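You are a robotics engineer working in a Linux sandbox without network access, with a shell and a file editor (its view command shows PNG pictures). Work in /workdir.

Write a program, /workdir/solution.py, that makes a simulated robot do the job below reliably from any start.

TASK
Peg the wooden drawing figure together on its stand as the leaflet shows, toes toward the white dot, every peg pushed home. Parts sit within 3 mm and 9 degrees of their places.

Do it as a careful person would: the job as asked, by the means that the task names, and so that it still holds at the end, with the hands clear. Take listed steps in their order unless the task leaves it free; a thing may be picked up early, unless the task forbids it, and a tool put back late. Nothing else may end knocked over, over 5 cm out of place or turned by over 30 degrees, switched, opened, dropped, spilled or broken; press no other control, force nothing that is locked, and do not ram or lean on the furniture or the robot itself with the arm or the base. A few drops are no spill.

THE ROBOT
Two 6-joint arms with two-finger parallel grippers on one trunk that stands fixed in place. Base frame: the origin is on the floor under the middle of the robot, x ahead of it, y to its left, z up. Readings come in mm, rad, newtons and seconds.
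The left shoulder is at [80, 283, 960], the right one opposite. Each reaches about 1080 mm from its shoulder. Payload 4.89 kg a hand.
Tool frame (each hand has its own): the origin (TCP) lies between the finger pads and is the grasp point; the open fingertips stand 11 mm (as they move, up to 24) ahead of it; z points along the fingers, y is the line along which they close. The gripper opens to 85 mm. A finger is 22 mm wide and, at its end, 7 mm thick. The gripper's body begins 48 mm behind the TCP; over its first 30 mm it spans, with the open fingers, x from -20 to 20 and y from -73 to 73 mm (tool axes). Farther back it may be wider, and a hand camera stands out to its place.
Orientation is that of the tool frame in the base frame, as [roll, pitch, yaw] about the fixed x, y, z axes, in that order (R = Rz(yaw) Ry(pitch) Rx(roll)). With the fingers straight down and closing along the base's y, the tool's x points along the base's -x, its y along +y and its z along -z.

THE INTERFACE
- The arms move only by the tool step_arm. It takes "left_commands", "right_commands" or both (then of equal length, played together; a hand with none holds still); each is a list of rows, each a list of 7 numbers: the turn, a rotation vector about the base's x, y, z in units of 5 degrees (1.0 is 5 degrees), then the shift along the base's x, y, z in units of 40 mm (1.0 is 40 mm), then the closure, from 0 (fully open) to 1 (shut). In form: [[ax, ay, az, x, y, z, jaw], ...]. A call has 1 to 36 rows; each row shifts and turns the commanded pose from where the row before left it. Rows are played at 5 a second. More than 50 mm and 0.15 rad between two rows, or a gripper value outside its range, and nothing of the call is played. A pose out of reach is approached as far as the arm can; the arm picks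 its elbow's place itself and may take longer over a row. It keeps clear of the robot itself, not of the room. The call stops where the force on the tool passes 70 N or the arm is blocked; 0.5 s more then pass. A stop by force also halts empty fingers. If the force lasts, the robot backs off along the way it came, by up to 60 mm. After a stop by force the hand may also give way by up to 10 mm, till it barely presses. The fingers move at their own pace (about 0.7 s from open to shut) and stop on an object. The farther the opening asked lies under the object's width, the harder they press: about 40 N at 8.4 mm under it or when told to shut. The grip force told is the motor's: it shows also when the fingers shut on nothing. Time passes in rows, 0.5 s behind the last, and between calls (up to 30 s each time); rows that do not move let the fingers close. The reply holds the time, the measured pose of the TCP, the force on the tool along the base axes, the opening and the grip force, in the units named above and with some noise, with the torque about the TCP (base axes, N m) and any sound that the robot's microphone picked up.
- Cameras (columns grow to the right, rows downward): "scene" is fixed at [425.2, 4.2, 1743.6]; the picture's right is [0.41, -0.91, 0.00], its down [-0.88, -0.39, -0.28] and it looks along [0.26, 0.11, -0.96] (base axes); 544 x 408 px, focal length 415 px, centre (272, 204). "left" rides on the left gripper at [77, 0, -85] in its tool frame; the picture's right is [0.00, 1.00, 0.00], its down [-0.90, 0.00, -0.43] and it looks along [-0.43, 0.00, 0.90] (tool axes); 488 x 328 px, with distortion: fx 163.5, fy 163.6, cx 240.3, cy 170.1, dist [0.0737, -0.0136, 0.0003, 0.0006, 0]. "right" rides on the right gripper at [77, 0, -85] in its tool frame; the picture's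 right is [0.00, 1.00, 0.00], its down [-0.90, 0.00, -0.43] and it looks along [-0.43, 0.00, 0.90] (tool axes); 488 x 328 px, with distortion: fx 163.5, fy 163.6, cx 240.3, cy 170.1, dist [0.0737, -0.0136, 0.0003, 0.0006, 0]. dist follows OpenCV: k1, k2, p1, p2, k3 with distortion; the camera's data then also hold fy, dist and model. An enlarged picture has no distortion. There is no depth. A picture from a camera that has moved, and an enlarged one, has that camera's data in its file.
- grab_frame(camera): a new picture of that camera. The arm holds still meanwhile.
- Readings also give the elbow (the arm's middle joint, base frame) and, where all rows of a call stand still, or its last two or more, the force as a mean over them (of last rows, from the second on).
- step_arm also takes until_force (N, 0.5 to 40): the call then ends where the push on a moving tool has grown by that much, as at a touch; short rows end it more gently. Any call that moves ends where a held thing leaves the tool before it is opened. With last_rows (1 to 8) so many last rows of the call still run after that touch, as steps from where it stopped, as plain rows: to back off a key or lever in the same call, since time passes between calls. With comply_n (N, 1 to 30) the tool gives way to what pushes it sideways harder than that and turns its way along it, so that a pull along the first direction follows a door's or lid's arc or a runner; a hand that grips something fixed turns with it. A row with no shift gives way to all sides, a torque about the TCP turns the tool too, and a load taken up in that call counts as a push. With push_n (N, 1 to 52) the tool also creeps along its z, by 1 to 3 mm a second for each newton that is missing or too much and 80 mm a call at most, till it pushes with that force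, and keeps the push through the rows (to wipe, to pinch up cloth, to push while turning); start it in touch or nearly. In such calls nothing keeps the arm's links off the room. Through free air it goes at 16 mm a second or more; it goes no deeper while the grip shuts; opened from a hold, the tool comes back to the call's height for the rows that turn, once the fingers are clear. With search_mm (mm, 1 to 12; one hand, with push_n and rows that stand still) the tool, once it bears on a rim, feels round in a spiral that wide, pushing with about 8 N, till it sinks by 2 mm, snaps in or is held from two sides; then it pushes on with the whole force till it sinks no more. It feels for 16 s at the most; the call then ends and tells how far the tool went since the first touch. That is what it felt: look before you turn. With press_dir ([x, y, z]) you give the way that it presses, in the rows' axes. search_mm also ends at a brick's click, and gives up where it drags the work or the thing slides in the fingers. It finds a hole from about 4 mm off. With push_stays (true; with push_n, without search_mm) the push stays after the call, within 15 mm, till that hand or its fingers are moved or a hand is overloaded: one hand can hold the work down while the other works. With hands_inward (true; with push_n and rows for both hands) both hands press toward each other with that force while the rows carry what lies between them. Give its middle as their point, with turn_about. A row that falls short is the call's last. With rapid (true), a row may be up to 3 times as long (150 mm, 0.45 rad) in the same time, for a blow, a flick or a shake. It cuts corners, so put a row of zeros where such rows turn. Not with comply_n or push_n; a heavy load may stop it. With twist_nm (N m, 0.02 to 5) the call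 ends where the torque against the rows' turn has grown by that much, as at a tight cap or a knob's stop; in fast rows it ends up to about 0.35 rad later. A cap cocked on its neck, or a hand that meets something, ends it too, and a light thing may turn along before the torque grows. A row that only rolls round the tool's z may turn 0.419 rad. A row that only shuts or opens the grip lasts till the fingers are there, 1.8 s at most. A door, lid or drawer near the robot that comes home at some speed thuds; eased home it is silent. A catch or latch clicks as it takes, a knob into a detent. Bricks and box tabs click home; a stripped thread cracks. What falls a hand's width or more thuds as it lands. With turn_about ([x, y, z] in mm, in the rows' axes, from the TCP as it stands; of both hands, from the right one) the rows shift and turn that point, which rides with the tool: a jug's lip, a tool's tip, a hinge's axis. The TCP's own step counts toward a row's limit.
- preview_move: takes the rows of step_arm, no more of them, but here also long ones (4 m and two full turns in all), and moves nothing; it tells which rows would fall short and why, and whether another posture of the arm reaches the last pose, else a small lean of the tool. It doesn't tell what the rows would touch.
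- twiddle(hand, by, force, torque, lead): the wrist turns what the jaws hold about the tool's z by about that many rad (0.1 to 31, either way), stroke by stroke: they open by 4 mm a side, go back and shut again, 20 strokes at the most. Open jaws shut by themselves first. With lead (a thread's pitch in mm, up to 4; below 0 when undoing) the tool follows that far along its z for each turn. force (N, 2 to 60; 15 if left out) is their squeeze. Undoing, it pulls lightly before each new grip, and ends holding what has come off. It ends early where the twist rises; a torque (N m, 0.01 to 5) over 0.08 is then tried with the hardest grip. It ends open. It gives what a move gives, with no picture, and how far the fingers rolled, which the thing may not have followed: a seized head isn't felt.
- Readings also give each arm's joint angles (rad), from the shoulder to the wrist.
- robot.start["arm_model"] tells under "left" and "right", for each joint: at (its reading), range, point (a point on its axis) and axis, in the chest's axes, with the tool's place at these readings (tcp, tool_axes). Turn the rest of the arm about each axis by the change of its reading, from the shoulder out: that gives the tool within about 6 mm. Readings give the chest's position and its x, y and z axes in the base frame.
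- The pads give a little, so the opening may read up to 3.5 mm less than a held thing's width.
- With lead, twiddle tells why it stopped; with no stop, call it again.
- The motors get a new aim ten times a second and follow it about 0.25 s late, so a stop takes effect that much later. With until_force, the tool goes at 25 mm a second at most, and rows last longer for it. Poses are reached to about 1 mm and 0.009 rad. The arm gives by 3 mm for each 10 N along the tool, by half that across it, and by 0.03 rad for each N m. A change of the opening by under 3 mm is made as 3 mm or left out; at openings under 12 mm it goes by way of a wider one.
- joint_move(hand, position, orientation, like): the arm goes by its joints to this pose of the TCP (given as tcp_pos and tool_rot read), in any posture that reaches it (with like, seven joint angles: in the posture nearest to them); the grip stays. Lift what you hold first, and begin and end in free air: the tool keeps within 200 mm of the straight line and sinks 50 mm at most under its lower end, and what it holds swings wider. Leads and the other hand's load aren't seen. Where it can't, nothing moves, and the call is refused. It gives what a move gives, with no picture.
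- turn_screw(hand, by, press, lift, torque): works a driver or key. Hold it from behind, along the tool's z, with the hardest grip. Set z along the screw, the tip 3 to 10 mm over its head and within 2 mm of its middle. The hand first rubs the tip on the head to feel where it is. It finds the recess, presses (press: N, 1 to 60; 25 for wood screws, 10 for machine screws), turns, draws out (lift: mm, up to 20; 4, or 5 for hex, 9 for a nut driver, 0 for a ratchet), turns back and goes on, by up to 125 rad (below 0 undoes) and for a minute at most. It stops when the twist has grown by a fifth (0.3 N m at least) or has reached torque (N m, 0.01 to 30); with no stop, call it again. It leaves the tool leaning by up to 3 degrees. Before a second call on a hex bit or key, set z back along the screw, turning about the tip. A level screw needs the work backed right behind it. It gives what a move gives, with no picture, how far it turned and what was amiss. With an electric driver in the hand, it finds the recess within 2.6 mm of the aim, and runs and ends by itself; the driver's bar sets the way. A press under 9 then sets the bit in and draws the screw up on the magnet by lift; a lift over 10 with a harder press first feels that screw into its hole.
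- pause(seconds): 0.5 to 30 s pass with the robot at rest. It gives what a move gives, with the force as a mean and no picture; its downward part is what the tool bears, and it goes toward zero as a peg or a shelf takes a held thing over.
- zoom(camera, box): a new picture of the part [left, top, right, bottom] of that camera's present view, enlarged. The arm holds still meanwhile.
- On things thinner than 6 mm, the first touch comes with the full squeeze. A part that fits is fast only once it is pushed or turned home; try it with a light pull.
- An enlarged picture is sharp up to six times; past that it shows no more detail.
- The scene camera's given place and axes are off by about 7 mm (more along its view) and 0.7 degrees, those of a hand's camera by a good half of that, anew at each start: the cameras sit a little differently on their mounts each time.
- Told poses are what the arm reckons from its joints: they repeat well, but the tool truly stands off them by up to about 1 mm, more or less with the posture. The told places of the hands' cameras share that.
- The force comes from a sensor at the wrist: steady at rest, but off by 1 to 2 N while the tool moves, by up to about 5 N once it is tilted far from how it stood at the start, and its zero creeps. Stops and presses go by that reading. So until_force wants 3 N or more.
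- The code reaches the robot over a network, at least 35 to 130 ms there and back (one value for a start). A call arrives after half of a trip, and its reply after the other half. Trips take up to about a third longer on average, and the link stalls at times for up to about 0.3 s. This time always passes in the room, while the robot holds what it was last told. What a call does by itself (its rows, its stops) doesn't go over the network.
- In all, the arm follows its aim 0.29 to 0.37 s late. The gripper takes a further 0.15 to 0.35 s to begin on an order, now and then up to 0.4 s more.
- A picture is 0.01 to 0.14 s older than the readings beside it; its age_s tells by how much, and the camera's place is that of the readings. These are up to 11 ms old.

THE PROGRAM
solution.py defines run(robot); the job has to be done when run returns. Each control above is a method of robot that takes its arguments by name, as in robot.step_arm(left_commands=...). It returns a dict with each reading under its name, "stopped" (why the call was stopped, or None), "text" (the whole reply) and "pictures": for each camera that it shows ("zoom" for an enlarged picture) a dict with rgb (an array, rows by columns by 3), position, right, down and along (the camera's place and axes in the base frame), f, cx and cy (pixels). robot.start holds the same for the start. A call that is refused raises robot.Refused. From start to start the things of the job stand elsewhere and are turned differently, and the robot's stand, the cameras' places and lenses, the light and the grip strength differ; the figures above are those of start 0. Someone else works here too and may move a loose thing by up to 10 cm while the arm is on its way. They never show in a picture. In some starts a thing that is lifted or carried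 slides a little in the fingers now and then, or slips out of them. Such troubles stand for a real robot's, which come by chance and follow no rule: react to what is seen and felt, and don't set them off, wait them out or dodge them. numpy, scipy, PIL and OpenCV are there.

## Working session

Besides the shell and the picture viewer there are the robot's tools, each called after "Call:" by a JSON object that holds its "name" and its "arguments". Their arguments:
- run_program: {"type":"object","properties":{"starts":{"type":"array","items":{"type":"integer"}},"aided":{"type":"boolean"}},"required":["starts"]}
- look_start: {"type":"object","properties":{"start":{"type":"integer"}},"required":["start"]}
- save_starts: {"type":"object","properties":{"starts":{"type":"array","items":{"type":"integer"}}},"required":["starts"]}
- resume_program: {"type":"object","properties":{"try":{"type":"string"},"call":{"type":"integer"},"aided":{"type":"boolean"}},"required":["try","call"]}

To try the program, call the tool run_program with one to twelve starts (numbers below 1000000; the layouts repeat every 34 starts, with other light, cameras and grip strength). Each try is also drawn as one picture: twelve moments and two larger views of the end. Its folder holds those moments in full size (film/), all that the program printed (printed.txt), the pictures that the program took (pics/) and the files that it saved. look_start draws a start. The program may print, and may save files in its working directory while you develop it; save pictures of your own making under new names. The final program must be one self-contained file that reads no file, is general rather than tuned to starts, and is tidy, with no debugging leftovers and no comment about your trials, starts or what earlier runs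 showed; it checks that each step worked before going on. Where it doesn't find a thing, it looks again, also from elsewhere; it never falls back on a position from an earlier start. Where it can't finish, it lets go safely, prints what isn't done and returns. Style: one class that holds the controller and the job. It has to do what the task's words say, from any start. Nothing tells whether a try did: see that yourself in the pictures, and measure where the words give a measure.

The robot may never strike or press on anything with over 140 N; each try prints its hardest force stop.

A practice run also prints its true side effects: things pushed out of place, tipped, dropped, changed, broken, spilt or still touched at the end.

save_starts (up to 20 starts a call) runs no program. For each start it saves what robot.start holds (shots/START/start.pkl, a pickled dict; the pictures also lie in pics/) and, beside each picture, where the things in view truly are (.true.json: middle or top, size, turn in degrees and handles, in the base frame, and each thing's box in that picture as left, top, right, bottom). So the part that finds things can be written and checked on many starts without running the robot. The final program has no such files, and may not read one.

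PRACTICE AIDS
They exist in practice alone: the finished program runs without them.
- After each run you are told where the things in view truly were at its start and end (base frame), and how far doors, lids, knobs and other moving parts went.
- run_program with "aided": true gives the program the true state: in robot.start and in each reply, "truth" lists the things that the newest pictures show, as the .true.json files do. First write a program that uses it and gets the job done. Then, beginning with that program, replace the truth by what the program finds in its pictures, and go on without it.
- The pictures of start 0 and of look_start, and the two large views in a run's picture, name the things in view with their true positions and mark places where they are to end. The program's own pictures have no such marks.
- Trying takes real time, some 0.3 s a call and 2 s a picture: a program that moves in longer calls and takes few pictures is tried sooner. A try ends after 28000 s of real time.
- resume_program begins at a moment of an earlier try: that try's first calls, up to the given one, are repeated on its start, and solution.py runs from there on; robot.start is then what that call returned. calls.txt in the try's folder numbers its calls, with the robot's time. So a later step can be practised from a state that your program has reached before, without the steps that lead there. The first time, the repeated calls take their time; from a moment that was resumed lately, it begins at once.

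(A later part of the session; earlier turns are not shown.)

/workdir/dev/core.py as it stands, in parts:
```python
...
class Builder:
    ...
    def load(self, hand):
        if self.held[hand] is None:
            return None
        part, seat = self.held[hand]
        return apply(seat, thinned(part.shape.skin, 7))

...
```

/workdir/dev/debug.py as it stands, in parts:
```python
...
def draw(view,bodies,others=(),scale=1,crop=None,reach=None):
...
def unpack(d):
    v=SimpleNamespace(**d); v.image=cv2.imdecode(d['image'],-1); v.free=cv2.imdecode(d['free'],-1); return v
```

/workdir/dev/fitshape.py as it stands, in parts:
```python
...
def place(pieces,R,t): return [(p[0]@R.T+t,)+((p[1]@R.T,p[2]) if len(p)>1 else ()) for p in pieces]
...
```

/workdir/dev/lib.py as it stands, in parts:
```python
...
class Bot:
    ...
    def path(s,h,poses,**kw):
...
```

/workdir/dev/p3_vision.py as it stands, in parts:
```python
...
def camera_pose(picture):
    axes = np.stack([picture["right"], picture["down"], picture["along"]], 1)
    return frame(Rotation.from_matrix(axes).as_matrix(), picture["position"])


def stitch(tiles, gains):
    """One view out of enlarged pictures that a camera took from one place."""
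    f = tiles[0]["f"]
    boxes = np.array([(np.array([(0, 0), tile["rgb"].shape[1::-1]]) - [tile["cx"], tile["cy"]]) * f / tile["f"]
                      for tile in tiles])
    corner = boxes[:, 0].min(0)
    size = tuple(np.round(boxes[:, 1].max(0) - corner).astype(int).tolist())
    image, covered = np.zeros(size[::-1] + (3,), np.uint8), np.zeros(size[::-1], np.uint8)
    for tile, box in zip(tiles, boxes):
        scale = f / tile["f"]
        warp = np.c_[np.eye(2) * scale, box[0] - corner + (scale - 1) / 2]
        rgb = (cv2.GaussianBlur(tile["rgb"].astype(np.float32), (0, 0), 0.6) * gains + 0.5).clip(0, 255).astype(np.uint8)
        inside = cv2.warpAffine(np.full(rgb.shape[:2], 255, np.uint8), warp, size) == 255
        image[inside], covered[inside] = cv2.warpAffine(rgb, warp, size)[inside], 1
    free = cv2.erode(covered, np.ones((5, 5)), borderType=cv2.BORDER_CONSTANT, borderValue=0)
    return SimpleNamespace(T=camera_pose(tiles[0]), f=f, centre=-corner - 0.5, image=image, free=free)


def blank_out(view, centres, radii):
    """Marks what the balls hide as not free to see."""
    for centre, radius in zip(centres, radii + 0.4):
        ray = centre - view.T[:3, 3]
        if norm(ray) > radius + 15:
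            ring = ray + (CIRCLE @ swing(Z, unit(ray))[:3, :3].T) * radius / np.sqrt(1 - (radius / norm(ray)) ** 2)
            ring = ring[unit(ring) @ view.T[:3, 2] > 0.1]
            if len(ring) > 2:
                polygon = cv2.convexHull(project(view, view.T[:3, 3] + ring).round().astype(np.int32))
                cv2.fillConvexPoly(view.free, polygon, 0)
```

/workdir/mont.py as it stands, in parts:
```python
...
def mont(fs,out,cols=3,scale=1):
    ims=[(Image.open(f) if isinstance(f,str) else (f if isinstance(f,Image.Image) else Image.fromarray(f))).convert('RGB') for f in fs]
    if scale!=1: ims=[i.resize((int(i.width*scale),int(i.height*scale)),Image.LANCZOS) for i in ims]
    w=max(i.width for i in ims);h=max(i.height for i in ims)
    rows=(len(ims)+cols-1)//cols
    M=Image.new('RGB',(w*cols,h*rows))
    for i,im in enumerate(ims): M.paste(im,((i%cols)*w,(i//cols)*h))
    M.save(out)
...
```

```bash
cd /workdir && cat dev/p4_survey.py dev/p5_robot.py solution.py dev/debug.py dev/build.sh mont.py tr.py
```

```text
# ---------------------------------------------------------------- finding loose parts

TABLE_GUESS = 730.0                             # only to aim the first pictures; it is measured then
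REGION = np.array([[560.0, -560.0], [1040.0, 620.0]])   # the part of the table that the arms can work on
FIELD = np.array([1.32, 0.9])                   # tangents of half a hand camera's field of view
# Azimuth and elevation of the camera from the stand, its distance, and the roll of the wrist.
CALIBRATION_VIEWS = [(180, 75, 240, 0), (150, 75, 370, -70), (100, 50, 250, -130), (200, 45, 250, -150),
                     (150, 45, 240, -50), (110, 50, 250, 30), (180, 70, 240, 90), (215, 50, 250, 60)]
Setback = RuntimeError


# ---------------------------------------------------------------- the controller and the job

class Builder:
    """Finds the parts with the hands' cameras and pegs them together in the leaflet's order."""

    def __init__(self, robot):
        self.robot = robot
        self.readings = {}
        self.note(robot.start)
        self.lens = {hand: robot.start["pictures"][hand] for hand in SIDE}
        self.told_mount = {hand: inv(self.tool(hand)) @ camera_pose(self.lens[hand]) for hand in SIDE}
        self.mount_error = {hand: np.eye(4) for hand in SIDE}
        self.gains = {hand: np.ones(3) for hand in SIDE}
        self.closure = {hand: 0.0 for hand in SIDE}
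        self.held = {hand: None for hand in SIDE}       # (part, its pose in the tool's axes)
        self.random = np.random.default_rng(0)
        self.table = TABLE_GUESS
        self.floor = self.table + 110                   # keeps the arms high till the table is surveyed
        self.board = None                               # corners of the felt board: low (x, y), high (x, y)
        self.racks = []
        self.furniture = grid([REGION[1, 0] - 20], np.arange(-600, 700, 20), self.table + np.arange(0, 330, 20))
        self.stand = None
        self.figure = []                                # the stand and all that is pegged on it
        self.loose = []

    # ------------------------------------------------------------ state

    def note(self, reply):
        self.readings.update({key: value for key, value in reply.items() if key != "pictures"})
        return reply

    def tool(self, hand):
        return frame(Rotation.from_euler("xyz", self.readings[hand + "_tool_rot"]).as_matrix(),
                     self.readings[hand + "_tcp_pos"])

    def joints(self, hand):
        return inverse(hand, self.tool(hand))[0]

    def gap(self, hand):
        return float(np.clip(self.readings[hand + "_finger_gap"], 0, OPEN))

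    def mount(self, hand):
        return self.told_mount[hand] @ self.mount_error[hand]

    def load(self, hand):
        if self.held[hand] is None:
            return None
        part, seat = self.held[hand]
        return apply(seat, thinned(part.shape.skin, 7))

    def balls(self, hand):
        return arm_balls(hand, self.joints(hand), self.gap(hand), self.load(hand))

    def bodies(self):
        return self.figure + self.loose + self.racks

    # ------------------------------------------------------------ keeping clear

    def room(self, hand, without=(), extra=(), other_arm=True):
        """What the arm has to keep clear of."""
        bodies = [body for body in self.bodies() if not any(body is one for one in without)] + list(extra)
        points = np.concatenate([self.furniture] + [apply(body.T, body.shape.skin) for body in bodies])
        centres, radii = self.balls(OTHER[hand]) if other_arm else (np.zeros((0, 3)), np.zeros(0))
        return SimpleNamespace(tree=cKDTree(points), top=points[:, 2].max(), centres=centres, radii=radii)

    def floor_under(self, points):
        if self.board is None:
            return np.full(points.shape[:-1], self.floor)
        on_board = ((points[..., :2] > self.board[0] - 3) & (points[..., :2] < self.board[1] + 3)).all(-1)
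        return self.floor + BOARD_HEIGHT * on_board

    def clearance(self, hand, q, gap, room, load=None, enough=30.0):
        """The least distance, up to enough, between the arm at joint angles (n, 6) and the room."""
        if len(q) > 200:
            return np.concatenate([self.clearance(hand, q[k:k + 200], gap, room, load, enough)
                                   for k in range(0, len(q), 200)])
        centres, radii = arm_balls(hand, q, gap, load)
        gaps = centres[..., 2] - self.floor_under(centres) - radii
        for low, high in ((0, 6), (6, 27), (27, 70)):
            chosen = (radii > low) & (radii <= high)
            distances = room.tree.query(centres[:, chosen], distance_upper_bound=high + enough)[0]
            gaps[:, chosen] = np.minimum(gaps[:, chosen], distances - radii[chosen])
        least = np.minimum(gaps.min(1), enough)
        coarse = radii > 5
        least = np.minimum(least, ball_gaps(centres[:, coarse], radii[coarse], room.centres, room.radii) - 6)
        wrist = (radii > 20) & (radii < 46)
        forearm = radii == 52
        own = norm(centres[:, wrist, None] - centres[:, None, forearm]) - radii[wrist, None] - 52
        return np.minimum(least, 4 * own.min((1, 2)))

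    def route(self, hand, goal, room):
        """Joint angles to pass through on a free way to the joint angles goal, or None."""
        start, gap, load = self.joints(hand), self.gap(hand), self.load(hand)
        ends = np.stack([start, goal])
        at_ends = self.clearance(hand, ends, gap, room, load)
        tips = forward(hand, ends)[0][:, :3, 3]

        def free_part(a, b):
            """How far from a toward b the way is free, and whether that is all of it."""
            steps = int(np.abs(b - a) @ [900, 900, 600, 350, 280, 120] / 14) + 2
            q = np.linspace(a, b, steps)[1:]
            away = norm(forward(hand, q)[0][:, None, :3, 3] - tips)
            needed = np.minimum((at_ends - 1.5 + 0.12 * away).min(1), 24)
            blocked = self.clearance(hand, q, gap, room, load) < needed
            return (q[blocked.argmax() - 2] if blocked.argmax() > 1 else None, False) if blocked.any() else (b, True)

        if free_part(start, goal)[1]:
            return [goal]
        trees = [[[start]], [[goal]]]
        for attempt in range(240):
            growing, waiting = trees[attempt % 2], trees[1 - attempt % 2]
            base = forward(hand, growing[self.random.integers(len(growing))][-1])[0]
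            away = unit(Z - base[:3, 2] - 0.3 * X + self.random.normal(0, 0.1 + attempt / 80, 3))
            target, slack = inverse(hand, shift(away * self.random.uniform(50, 160)) @ base)
            if slack < 0 or attempt % 10 > 7:
                share = self.random.uniform(0, 1, 6)
                target = np.clip(0.5 * (start * share + goal * (1 - share) + PARKED)
                                 + self.random.normal(0, 0.4, 6), JOINT_LOW, JOINT_HIGH)
            branch = min(growing, key=lambda way: norm(way[-1] - target))
            reached, _ = free_part(branch[-1], target)
            if reached is None:
                continue
            growing.append(branch + [reached])
            for branch in sorted(waiting, key=lambda way: norm(way[-1] - reached))[:2]:
                if free_part(reached, branch[-1])[1]:
                    way = (growing[-1] + branch[::-1])[::-1 if attempt % 2 else 1]
                    short = [0]
                    while short[-1] < len(way) - 1:
                        short.append(next((k for k in range(len(way) - 1, short[-1] + 1, -1)
                                           if free_part(way[short[-1]], way[k])[1]), short[-1] + 1))
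                    return [way[k] for k in short[1:]]
        return None

    # ------------------------------------------------------------ moving

    def play(self, hand, poses, **options):
        """Takes the tool through the poses, one row each; tells why it stopped early, or None."""
        poses = np.concatenate([self.tool(hand)[None], poses])
        rows = np.c_[turn_between(poses[:-1], poses[1:]) / rad(5), np.diff(poses[:, :3, 3], axis=0) / 40,
                     np.full(len(poses) - 1, self.closure[hand])]
        for first in range(0, len(rows), 36):
            reply = self.note(self.robot.step_arm(**{hand + "_commands": rows[first:first + 36].tolist()}, **options))
            if reply["stopped"]:
                return reply["stopped"]
        return None

    def line(self, hand, goal, step=20.0, **options):
        """Moves the tool straight to goal, by step mm a row at most."""
        start = self.tool(hand)
        twist = np.r_[turn_between(start, goal), goal[:3, 3] - start[:3, 3]]
        count = int(max(norm(twist[:3]) / 0.1, norm(twist[3:]) / step)) + 1
        return self.play(hand, nudged(start, np.linspace(0, 1, count + 1)[1:, None] * twist, start[:3, 3]), **options)

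    def travel(self, hand, goal):
        """Moves the arm round all that is known to the joint angles goal, parking the other if need be."""
        way = self.route(hand, goal, self.room(hand))
        if way is None and self.held[OTHER[hand]] is None and norm(self.joints(OTHER[hand]) - PARKED) > 0.1:
            self.travel(OTHER[hand], PARKED)
            way = self.route(hand, goal, self.room(hand))
        if way is None:
            raise Setback(f"no free way for the {hand} arm")
        for stop in way:
            start = self.joints(hand)
            fine = forward(hand, np.linspace(start, stop, 41))[0]
            pace = max(norm(turn_between(fine[:-1], fine[1:])).max() / 0.14,
                       norm(np.diff(fine[:, :3, 3], axis=0)).max() / 46, np.abs(stop - start).max() / 40 / 0.17)
            stopped = self.play(hand, forward(hand, np.linspace(start, stop, int(40 * pace) + 2)[1:])[0])
            if stopped:
                raise Setback(f"the {hand} arm was stopped on its way: {stopped}")

    def set_fingers(self, hand, opening):
        self.closure[hand] = float(np.clip(1 - opening / OPEN, 0, 1))
        self.play(hand, self.tool(hand)[None])

    def rest(self, seconds=0.5):
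        self.note(self.robot.pause(seconds=seconds))

    # ------------------------------------------------------------ looking

    def photo(self, hand, points, zoom=6.0, most=1):
        """One picture of the points, put together from up to most enlarged ones."""
        lens = self.lens[hand]
        size = np.array(lens["rgb"].shape[1::-1], float)
        local = apply(inv(self.tool(hand) @ self.mount(hand)), points)
        rays = np.clip(local[:, :2] / np.maximum(local[:, 2:], 1), -FIELD, FIELD)
        low, high = rays.min(0), rays.max(0)
        while True:
            window = size / lens["f"] / zoom
            counts = np.ceil((high - low) / window / 0.95).clip(1).astype(int)
            if counts.prod() <= most or zoom <= 1:
                break
            zoom = max(zoom / 1.04, 1)
        tiles = []
        for index in grid(*map(np.arange, counts)):
            centre = (low + high) / 2 + (index - (counts - 1) / 2) * window * 0.95
            corners = centre + window * grid((-0.5, 0.5), (-0.5, 0.5))
            squares = (corners ** 2).sum(1, keepdims=True).clip(0, 3)
            corners = corners * (1 + lens["dist"][0] * squares + lens["dist"][1] * squares ** 2)
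            corners = corners * lens["f"] + [lens["cx"], lens["cy"]]
            box = np.r_[corners.min(0).clip(0, size - 20), corners.max(0).clip(20, size)]
            tiles.append(self.robot.zoom(camera=hand, box=box.tolist())["pictures"]["zoom"])
        view = stitch(tiles, self.gains[hand])
        view.hand, view.tool = hand, view.T @ inv(self.told_mount[hand])
        view.T = view.T @ self.mount_error[hand]
        for arm in SIDE:
            blank_out(view, *arm_balls(arm, self.joints(arm), self.gap(arm)))
        return view

    def vantages(self, hand, eyes, costs, targets, aside=(0,), gap=OPEN):
        """Reachable tool poses with the camera at one of the eyes and the targets in view, the best first."""
        ways = grid((-8, 8, 22), aside, np.arange(0, 360, 30))
        looks = unit(np.c_[-np.tan(rad(ways[:, 0])), np.tan(rad(ways[:, 1])), np.ones(len(ways))])
        leans = np.stack([spin(rad(roll) * Z) @ swing(look, Z) for look, roll in zip(looks, ways[:, 2])])
        sights = np.stack([swing(Z, unit(unit(targets - eye).mean(0))) for eye in eyes])
        tools = (shift(eyes) @ sights)[:, None] @ leans @ shift(-self.mount(hand)[:3, 3])
        seen = self.in_view(hand, tools[:1].reshape(-1, 4, 4) if len(targets) < 20 else tools.reshape(-1, 4, 4), targets, gap)
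        costs = (costs[:, None] + 4 * (1 - seen.mean(1).reshape(-1, len(ways)))).ravel()
        q, slack = inverse(hand, tools.reshape(-1, 4, 4))
        costs = costs + 0.12 * np.abs(q - self.joints(hand)).max(1) + 0.3 * ramp(slack, 0.3, 0)
        order = np.argsort(costs)
        return q[order[slack[order] > 0.02]], costs[order[slack[order] > 0.02]]

    def in_view(self, hand, tools, targets, gap):
        """Which targets the hand's camera sees past its own gripper, for each tool pose."""
        mount, balls = self.mount(hand), gripper_balls(gap)
        balls = balls[(balls[:, 3] > 3) & (balls[:, 2] > -100)]
        local = apply(inv(tools), targets).reshape(-1, 3)
        rays = apply(inv(mount), local)
        seen = (np.abs(rays[:, :2]) < 0.97 * FIELD * rays[:, 2:]).all(1)
        seen[seen] = sight_clearance(mount[:3, 3], local[seen], balls[balls[:, 0] < 40, :3], balls[balls[:, 0] < 40, 3]) > 1
        return seen.reshape(len(tools), -1)

    def go_to_first(self, hand, choices, margin=18.0):
        """Travels to the first of the joint angles that is clear of everything; False if there is none."""
        room, failures = self.room(hand), 0
        for first in range(0, min(len(choices), 1500), 50):
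            batch = choices[first:first + 50]
            for q in batch[self.clearance(hand, batch, self.gap(hand), room, self.load(hand)) > margin][:2]:
                try:
                    self.travel(hand, q)
                    self.rest()
                    return True
                except Setback:
                    failures += 1
                    if failures > 2:
                        return False
        return False

    # ------------------------------------------------------------ finding the stand, calibrating

    def locate_stand(self):
        """Looks for the stand from above the table's near edge, from ever other places."""
        targets = grid(np.linspace(*REGION[:, 0], 5), np.linspace(-300, 300, 7), [self.table])
        for hand, x, y in itertools.chain(*[[("left", x, y), ("right", x, -y)]
                                            for x, y in ((560, 90), (700, 250), (640, 0))]):
            eye = np.array([[x, y, self.table + 370.0]])
            if self.go_to_first(hand, self.vantages(hand, eye, np.zeros(1), targets + y * Y)[0]):
                view = self.photo(hand, targets + y * Y, 1.8, 2)
                stand = find_stand(view, REGION, self.table + BOARD_HEIGHT + STAND_HEIGHT)
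                if stand is not None:
                    return stand
            self.travel(hand, PARKED)
        raise Setback("the stand was not found")

    def calibrate(self):
        """Finds the stand and, from many views of it, how each camera truly sits on its hand."""
        guess = self.locate_stand().T[:3, 3]
        around = np.stack([guess[:2] - 100, guess[:2] + 100])
        targets = guess + 78 * CIRCLE[::4]
        views, stands = [], []
        for hand in sorted(SIDE, key=lambda one: -norm(self.joints(one) - PARKED)):
            for azimuth, elevation, distance, roll in CALIBRATION_VIEWS:
                s = SIDE[hand]
                spread = grid((-15, 0, 15), (-8, 0, 8))
                eyes = guess + distance * bearing(rad(s * azimuth + spread[:, 0]), rad(elevation + spread[:, 1]))
                q, costs = self.vantages(hand, eyes, norm(spread) / 100, targets)
                if self.go_to_first(hand, q[np.argsort(costs + 0.6 * np.abs(q[:, 5] - rad(roll)))]):
                    view = self.photo(hand, targets)
                    stand = find_stand(view, around, guess[2])
                    if stand is not None:
                        views.append(view)
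                        stands.append(stand)
            self.travel(hand, PARKED)
        by_hand = {hand: [view for view in views if view.hand == hand] for hand in SIDE}
        if min(map(len, by_hand.values())) < 4:
            raise Setback("too few clear views of the stand")
        system = np.concatenate([np.c_[np.eye(3), -view.T[:3, :3] * (view.hand == "left"),
                                       -view.T[:3, :3] * (view.hand == "right")] for view in views])
        rough = np.linalg.lstsq(system, np.concatenate([stand.T[:3, 3] for stand in stands]), rcond=None)[0]
        for view in views:
            view.T = view.T @ shift(rough[3:6] if view.hand == "left" else rough[6:])
        toes = np.median([stand.T[:2, 1] for stand in stands], 0)
        self.stand = thing("stand", shift(rough[:3]) @ spin(np.arctan2(-toes[0], toes[1]) * Z))
        fit([([self.stand], leeway([0.01, 0.01, 5], 5))], views, (4, 3, 2, 1.5, 1, 1),
            mounts=[(by_hand[hand], leeway(0.5, 5)) for hand in SIDE])
        if match(self.stand, views, within=1.0) < 0.55:
            raise Setback("the views of the stand do not agree")
        felt = self.stand.T[:3, 3] - STAND_HEIGHT * Z + 72 * CIRCLE
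        for hand, seen in by_hand.items():
            self.mount_error[hand] = inv(seen[0].tool @ self.told_mount[hand]) @ seen[0].T
            colours = np.concatenate([sample(view.image, project(view, felt)[None])[0] for view in seen]) + 1
            grey = np.median(colours / colours.mean(1, keepdims=True), 0)
            self.gains[hand] = np.clip(1 / grey, 0.75, 1.33)
        self.figure = [self.stand]
        self.table = self.stand.T[2, 3] - STAND_HEIGHT - BOARD_HEIGHT
        return views

    # ------------------------------------------------------------ surveying

    def scan(self, stations, region):
        """Pictures of the region's part of the table from each station (hand, x, y, height)."""
        spots = grid(*[np.linspace(low, high, int((high - low) / 60) + 2) for low, high in region.T], [self.table])
        views = []
        for hand, x, y, height in stations:
            eyes = np.array([x, y, self.table + height]) + grid((0, -40, -90), (0, -30, 30), (0, 50))
            targets = spots[norm(spots - eyes[0]) < 1.9 * height]
            if len(targets) < 2:
                continue
            if not self.go_to_first(hand, self.vantages(hand, eyes, norm(eyes - eyes[0]) / 100, targets, (0, -20, 20))[0]):
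                continue
            targets = targets[self.in_view(hand, self.tool(hand)[None], targets, self.gap(hand))[0]]
            if len(targets):
                views.append(self.photo(hand, np.r_[targets, targets + 50 * Z], 3.0, 9))
        return views
import sys; sys.path.insert(0,'/workdir/dev')
from debug import *
def run(robot):
    t=time.time(); b=Builder(robot)
    for h in SIDE: b.travel(h,PARKED)
    cal=b.calibrate()
    print('cal',len(cal),time.time()-t,b.readings['time'],b.stand.T[:3,3],match(b.stand,cal,within=1.0))
    for h in SIDE: print(h,b.mount_error[h][:3,3],np.degrees(turn_between(np.eye(4),b.mount_error[h])),b.gains[h])
    views=[]
    for h,ys in (('left',[(560,60),(560,300),(560,540),(880,540),(880,300),(840,60)]),('right',[(560,-180),(560,-420),(880,-420),(860,-180)])):
        views+=b.scan([(h,x,y,270) for x,y in ys],REGION); b.travel(h,PARKED)
    print('scan',time.time()-t,b.readings['time'],[(v.T[:3,3].round().tolist(),v.image.shape[:2],round(v.f)) for v in views])
    pickle.dump(dict(cal=[pack(v) for v in cal],views=[pack(v) for v in views],stand=b.stand.T,gains=b.gains,table=b.table),open('survey.pkl','wb'))
"""dev harness: records the calls, draws overlays"""
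import os, sys, time, pickle
os.environ['OMP_NUM_THREADS']=os.environ['OPENBLAS_NUM_THREADS']='1'
import numpy as np, cv2
import core
from core import *
cv2.setNumThreads(1)
np.set_printoptions(suppress=True,precision=2,linewidth=170)
def draw(view,bodies,others=(),scale=1,crop=None,reach=None):
    im=view.image.copy(); im[view.free==0]=(im[view.free==0]*.6+[60,0,60]).astype(np.uint8)
    o=np.zeros(2)
    if crop is not None:
        c=project(view,crop[0][None])[0]; h=crop[1]*pixels_per_mm(view,crop[0]); scale=crop[2]/2/h; o=c-h
    im=cv2.warpAffine(im,np.c_[np.eye(2)*scale,-o*scale],(crop[2],crop[2]) if crop is not None else (int(im.shape[1]*scale),int(im.shape[0]*scale)),flags=cv2.INTER_CUBIC)
    for b in bodies:
        rim=outline(b,view,list(bodies)+list(others))
        if rim is None: continue
        off,ql=find_edges(view,rim,max(.7,2/rim.scale)); good=(ql>.15)&(abs(off)<max(1,.35*rim.scale))
        for p,g in zip((project(view,rim.points)-o)*scale,good): cv2.circle(im,(int(p[0]*16),int(p[1]*16)),12,(0,255,255) if g else (255,0,255),-1,cv2.LINE_AA,4)
    return im
def pack(view):
    d=dict(vars(view)); d['image']=cv2.imencode('.png',view.image)[1]; d['free']=cv2.imencode('.png',view.free)[1]; return d
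def unpack(d):
    v=SimpleNamespace(**d); v.image=cv2.imdecode(d['image'],-1); v.free=cv2.imdecode(d['free'],-1); return v
cd /workdir/dev; cat p[1-9]_*.py > core.py
from PIL import Image
import sys
def mont(fs,out,cols=3,scale=1):
    ims=[(Image.open(f) if isinstance(f,str) else (f if isinstance(f,Image.Image) else Image.fromarray(f))).convert('RGB') for f in fs]
    if scale!=1: ims=[i.resize((int(i.width*scale),int(i.height*scale)),Image.LANCZOS) for i in ims]
    w=max(i.width for i in ims);h=max(i.height for i in ims)
    rows=(len(ims)+cols-1)//cols
    M=Image.new('RGB',(w*cols,h*rows))
    for i,im in enumerate(ims): M.paste(im,((i%cols)*w,(i//cols)*h))
    M.save(out)
if __name__=='__main__':
    mont(sys.argv[3:],sys.argv[1],int(sys.argv[2]))
import json,glob,collections
def truth(s):
    T=[]
    for c in ['scene','left','right']:
        for t in json.load(open(f'shots/{s}/pics/000_{c}.true.json'))['things']:
            if not any(t['name']==u['name'] and t['centre']==u['centre'] for u in T): T.append(t)
    return T
if __name__=='__main__':
    D=collections.defaultdict(list)
    for s in range(20):
        T=truth(s)
        print(s,len(T),[t['name'] for t in T if 'wooden' not in t['name']])
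        for t in T: D[t['name']].append((s,t['centre'],t['yaw'],t['tilt'],t['foot_top_z'],t['size']))
    for k,v in D.items():
        print(k, v[0][-1])
        for x in v: print('   ',x[0],[int(a) for a in x[1]],int(x[2]),x[3],[int(a) for a in x[4]],end=';')
        print()
```

```bash
cd /workdir && cat > dev/v1.py <<'E'
import sys; sys.path.insert(0,'/workdir/dev'); sys.path.insert(0,'/workdir')
from debug import *
from mont import mont
d=pickle.load(open(sys.argv[1]+'/survey.pkl','rb'))
vs=[unpack(v) for v in d['views']]
mont([draw(v,[],scale=0.45) for v in vs],'/workdir/pics/s1.png',3)
cv2.imwrite('/workdir/pics/s2.png',draw(vs[int(sys.argv[2])],[])[...,::-1])
print([(v.T[:3,3].round().tolist(),v.image.shape[:2],round(v.f)) for v in vs])
E
python dev/v1.py runs/007_start5 0
```

```text
[([560.0, 61.0, 1001.0], (636, 1378), 478), ([559.0, 300.0, 1000.0], (985, 1488), 517), ([561.0, 539.0, 1001.0], (907, 955), 478), ([880.0, 541.0, 1000.0], (1078, 1613), 579), ([880.0, 300.0, 1051.0], (950, 1425), 494), ([840.0, 90.0, 1049.0], (946, 1417), 492), ([559.0, -181.0, 1001.0], (634, 1324), 462), ([561.0, -419.0, 1000.0], (962, 1429), 502), ([879.0, -420.0, 1001.0], (926, 1398), 489), ([860.0, -151.0, 1050.0], (928, 1385), 480)]
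```

View /workdir/pics/s1.png

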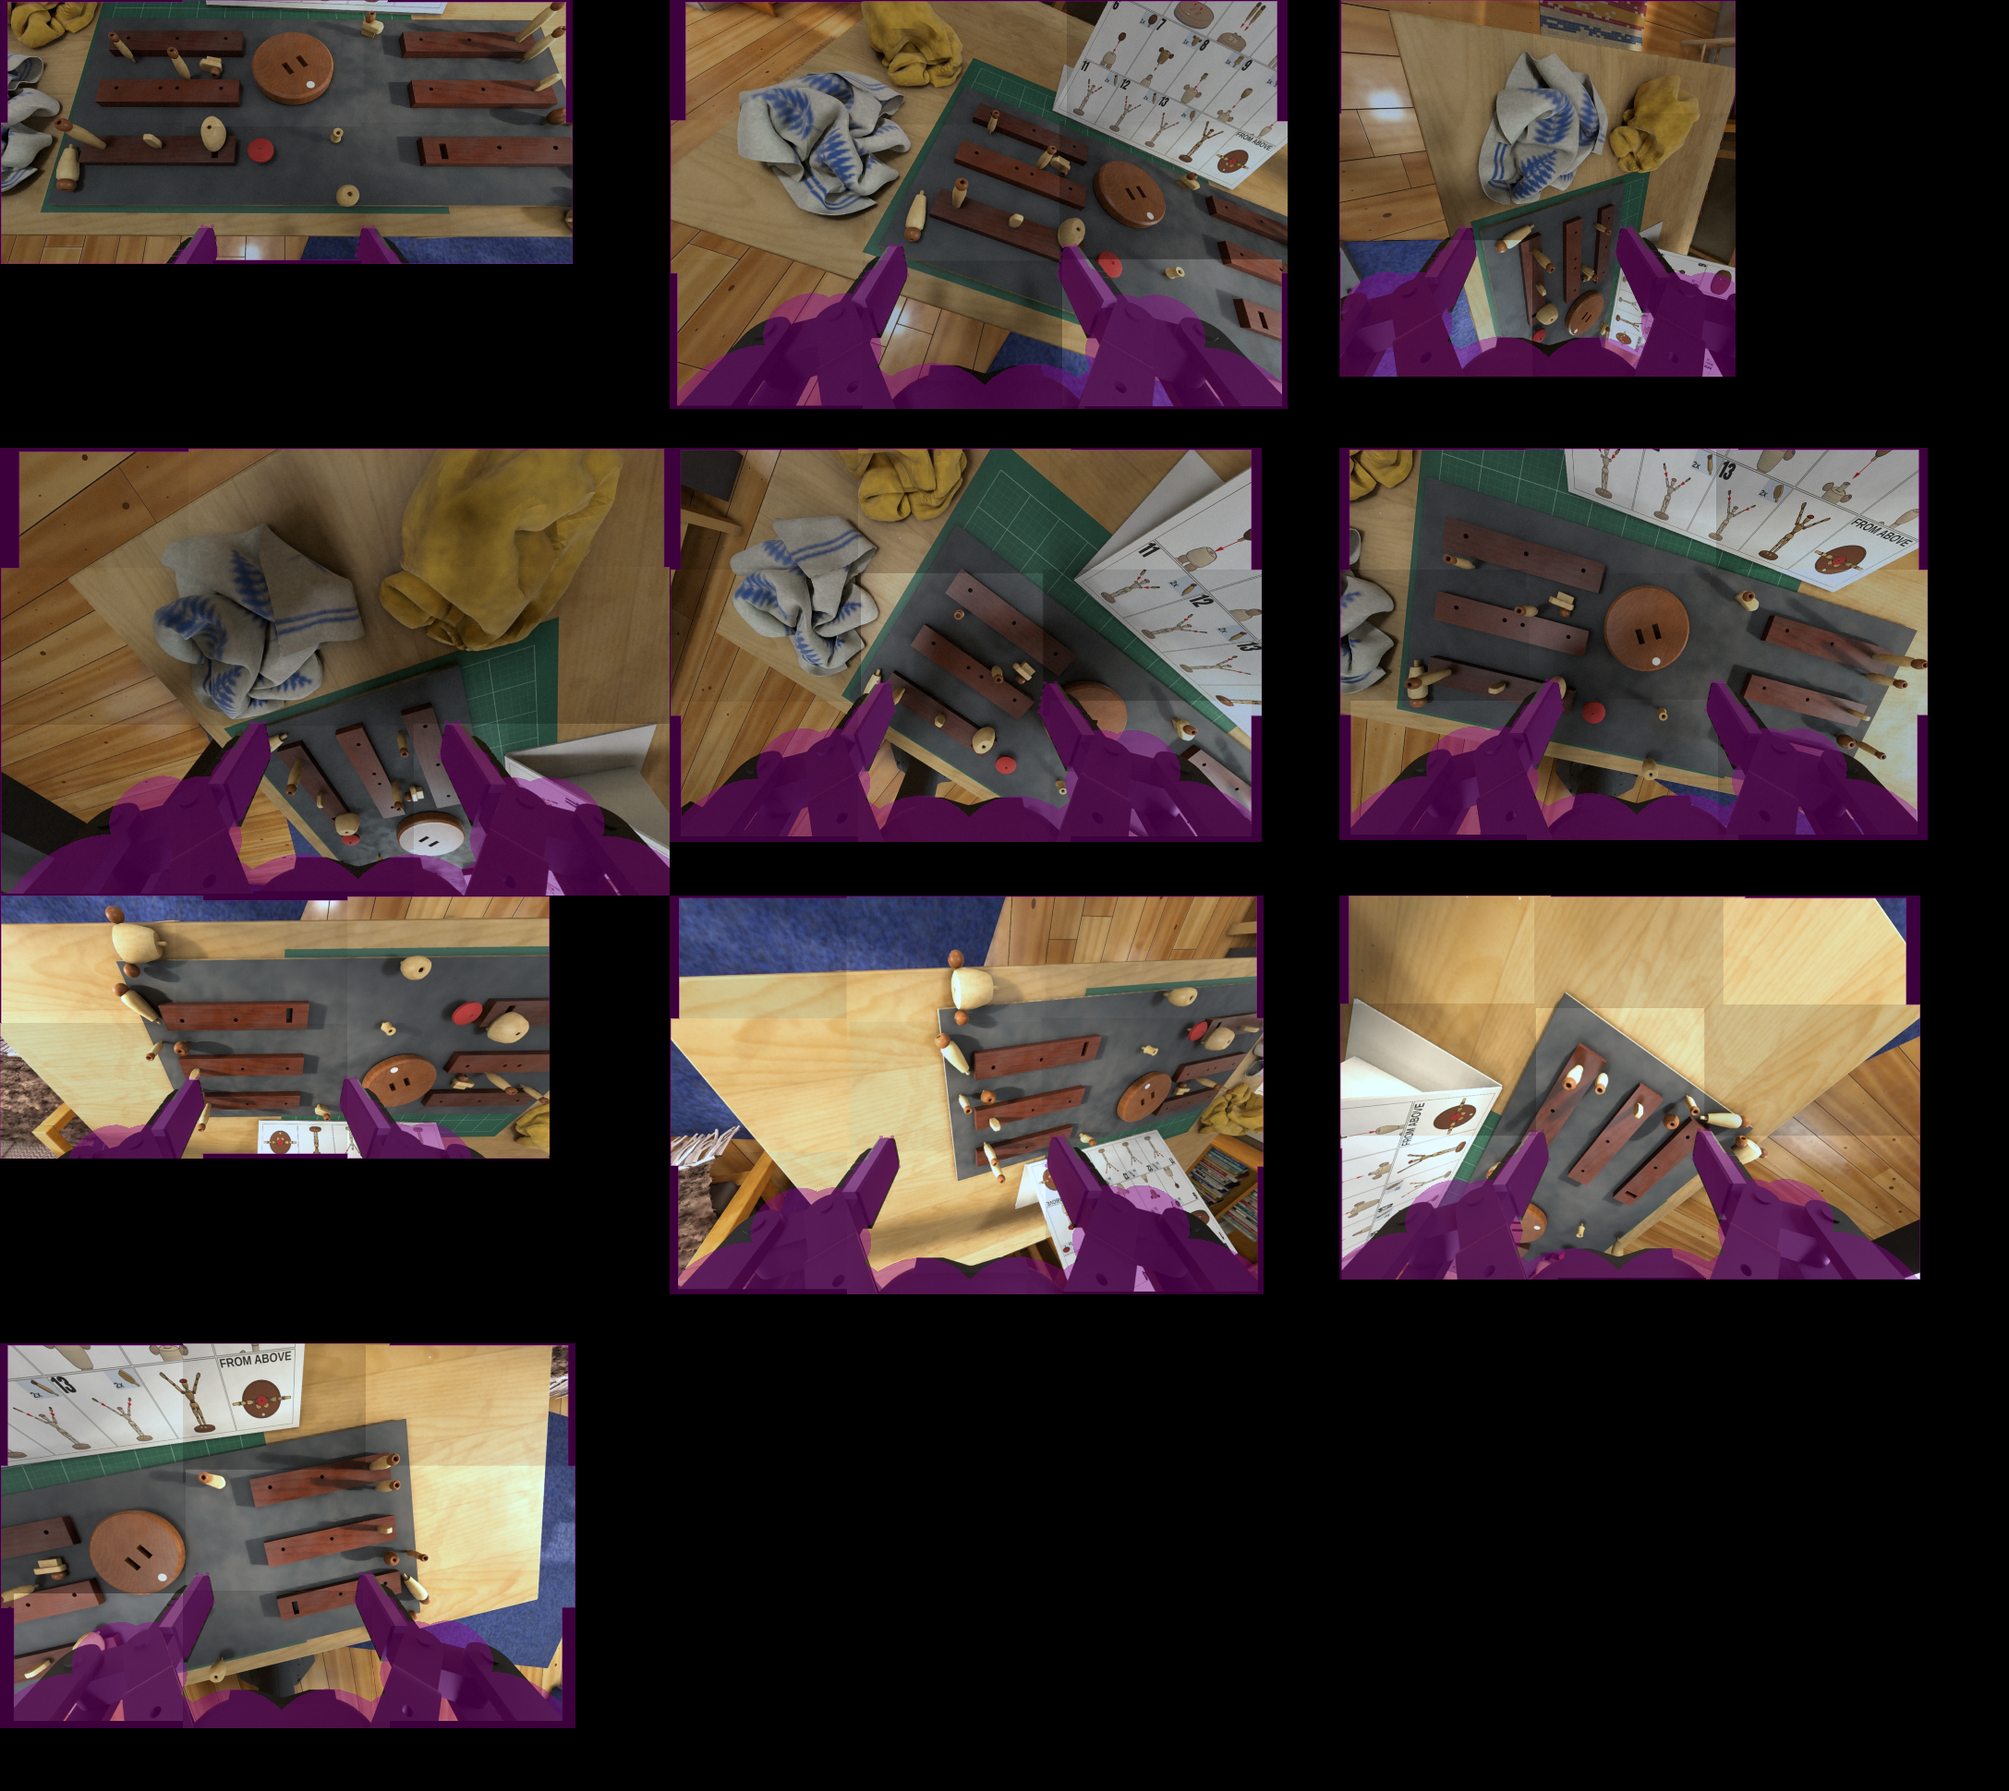

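View /workdir/pics/s2.png

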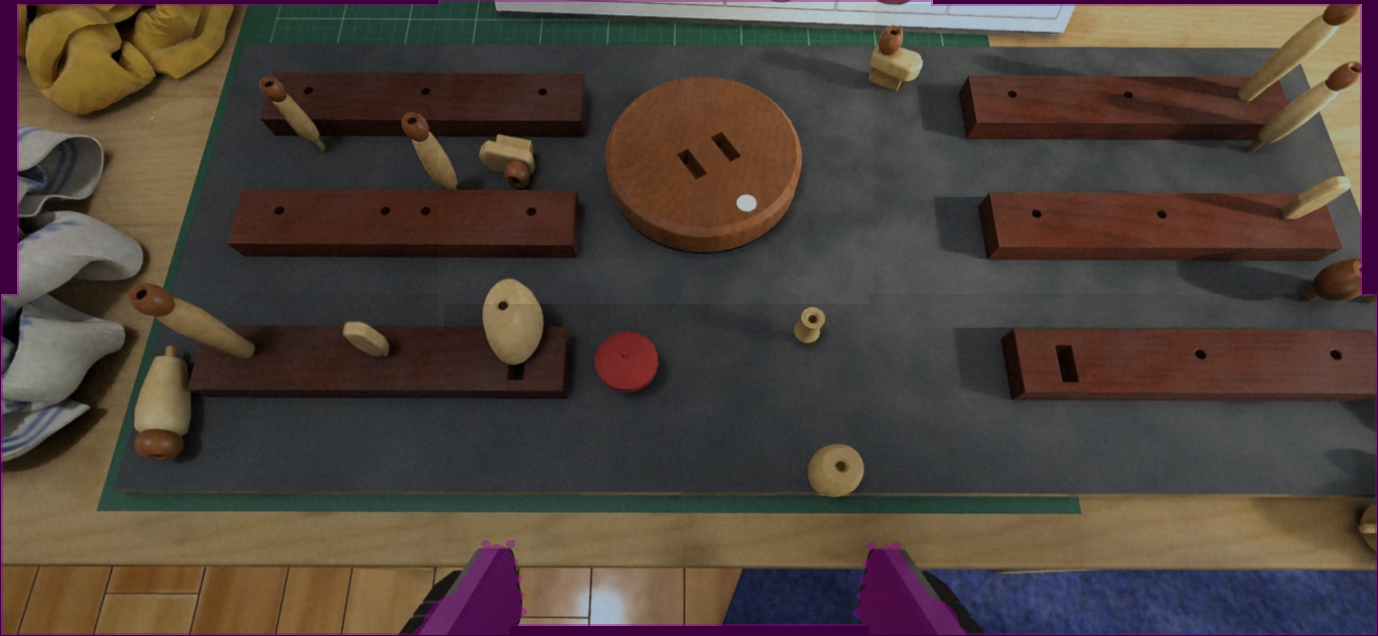

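```bash
cd /workdir && python - <<'E'
import re
p='dev/p3_vision.py'; s=open(p).read()
a=s.index('def stitch'); b=s.index('def blank_out')
s=s[:a]+'''def stitch(tiles, gains):
    """One evenly exposed view out of enlarged pictures that a camera took from one place."""
    f = tiles[0]["f"]
    boxes = np.array([(np.array([(0, 0), tile["rgb"].shape[1::-1]]) - [tile["cx"], tile["cy"]]) * f / tile["f"]
                      for tile in tiles])
    corner = boxes[:, 0].min(0)
    size = tuple(np.round(boxes[:, 1].max(0) - corner).astype(int).tolist())
    total, weight = np.zeros(size[::-1] + (3,), np.float32), np.zeros(size[::-1], np.float32)
    for tile, box in zip(tiles, boxes):
        scale = f / tile["f"]
        warp = np.c_[np.eye(2) * scale, box[0] - corner + (scale - 1) / 2]
        rgb = cv2.GaussianBlur(tile["rgb"].astype(np.float32), (0, 0), 0.6)
        rgb = cv2.warpAffine(rgb, warp, size, borderMode=cv2.BORDER_REPLICATE)
        inward = np.minimum.outer(*[np.minimum(np.arange(n), np.arange(n)[::-1]) for n in tile["rgb"].shape[:2]])
        share = cv2.warpAffine(inward.astype(np.float32), warp, size)
        both = (share > 1) & (weight > 1)
        if both.sum() > 100:
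            rgb *= np.median((total[both, 2] / weight[both] + 2) / (rgb[both, 2] + 2))
        total += rgb * share[..., None]
        weight += share
    image = total * gains.astype(np.float32) / np.maximum(weight, 1e-3)[..., None]
    image *= 250 / max(np.percentile(image[::4, ::4].max(2), 99.9), 1)
    free = cv2.erode((weight > 0).astype(np.uint8), np.ones((3, 3)), borderType=cv2.BORDER_CONSTANT, borderValue=0)
    return SimpleNamespace(T=camera_pose(tiles[0]), f=f, centre=-corner - 0.5, free=free,
                           image=(image + 0.5).clip(0, 255).astype(np.uint8))


'''+s[b:]
open(p,'w').write(s)
E
sh dev/build.sh; ls runs/007_start5 runs/007_start5/pics | head -20; ls runs/007_start5/pics | wc -l; cat runs/007_start5/pics/$(ls runs/007_start5/pics | grep json | tail -1)
```

```text
runs/007_start5:
calls.txt
film
film.png
pics
printed.txt
solution.py
survey.pkl

runs/007_start5/pics:
000_left.json
000_left.png
000_right.json
000_right.png
000_scene.json
000_scene.png
006_zoom.json
006_zoom.png
007_zoom.json
007_zoom.png
204
{"position": [858.6, -149.0, 1052.3], "right": [-0.1908, -0.9777, 0.088], "down": [-0.962, 0.204, 0.1818], "along": [-0.1955, -0.0499, -0.9794], "f": 510.5, "cx": -218.7, "cy": -136.6, "age_s": 0.033}
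```

```bash
cd /workdir && sed -i 's|image \*= 250 / max(np.percentile(image\[::4, ::4\].max(2), 99.9), 1)|image *= 250 / max(np.percentile(image[::4, ::4].max(2), 99.9), 170)|' dev/p3_vision.py && sh dev/build.sh && grep -n "99.9" dev/core.py
```

```text
621:    image *= 250 / max(np.percentile(image[::4, ::4].max(2), 99.9), 170)
```

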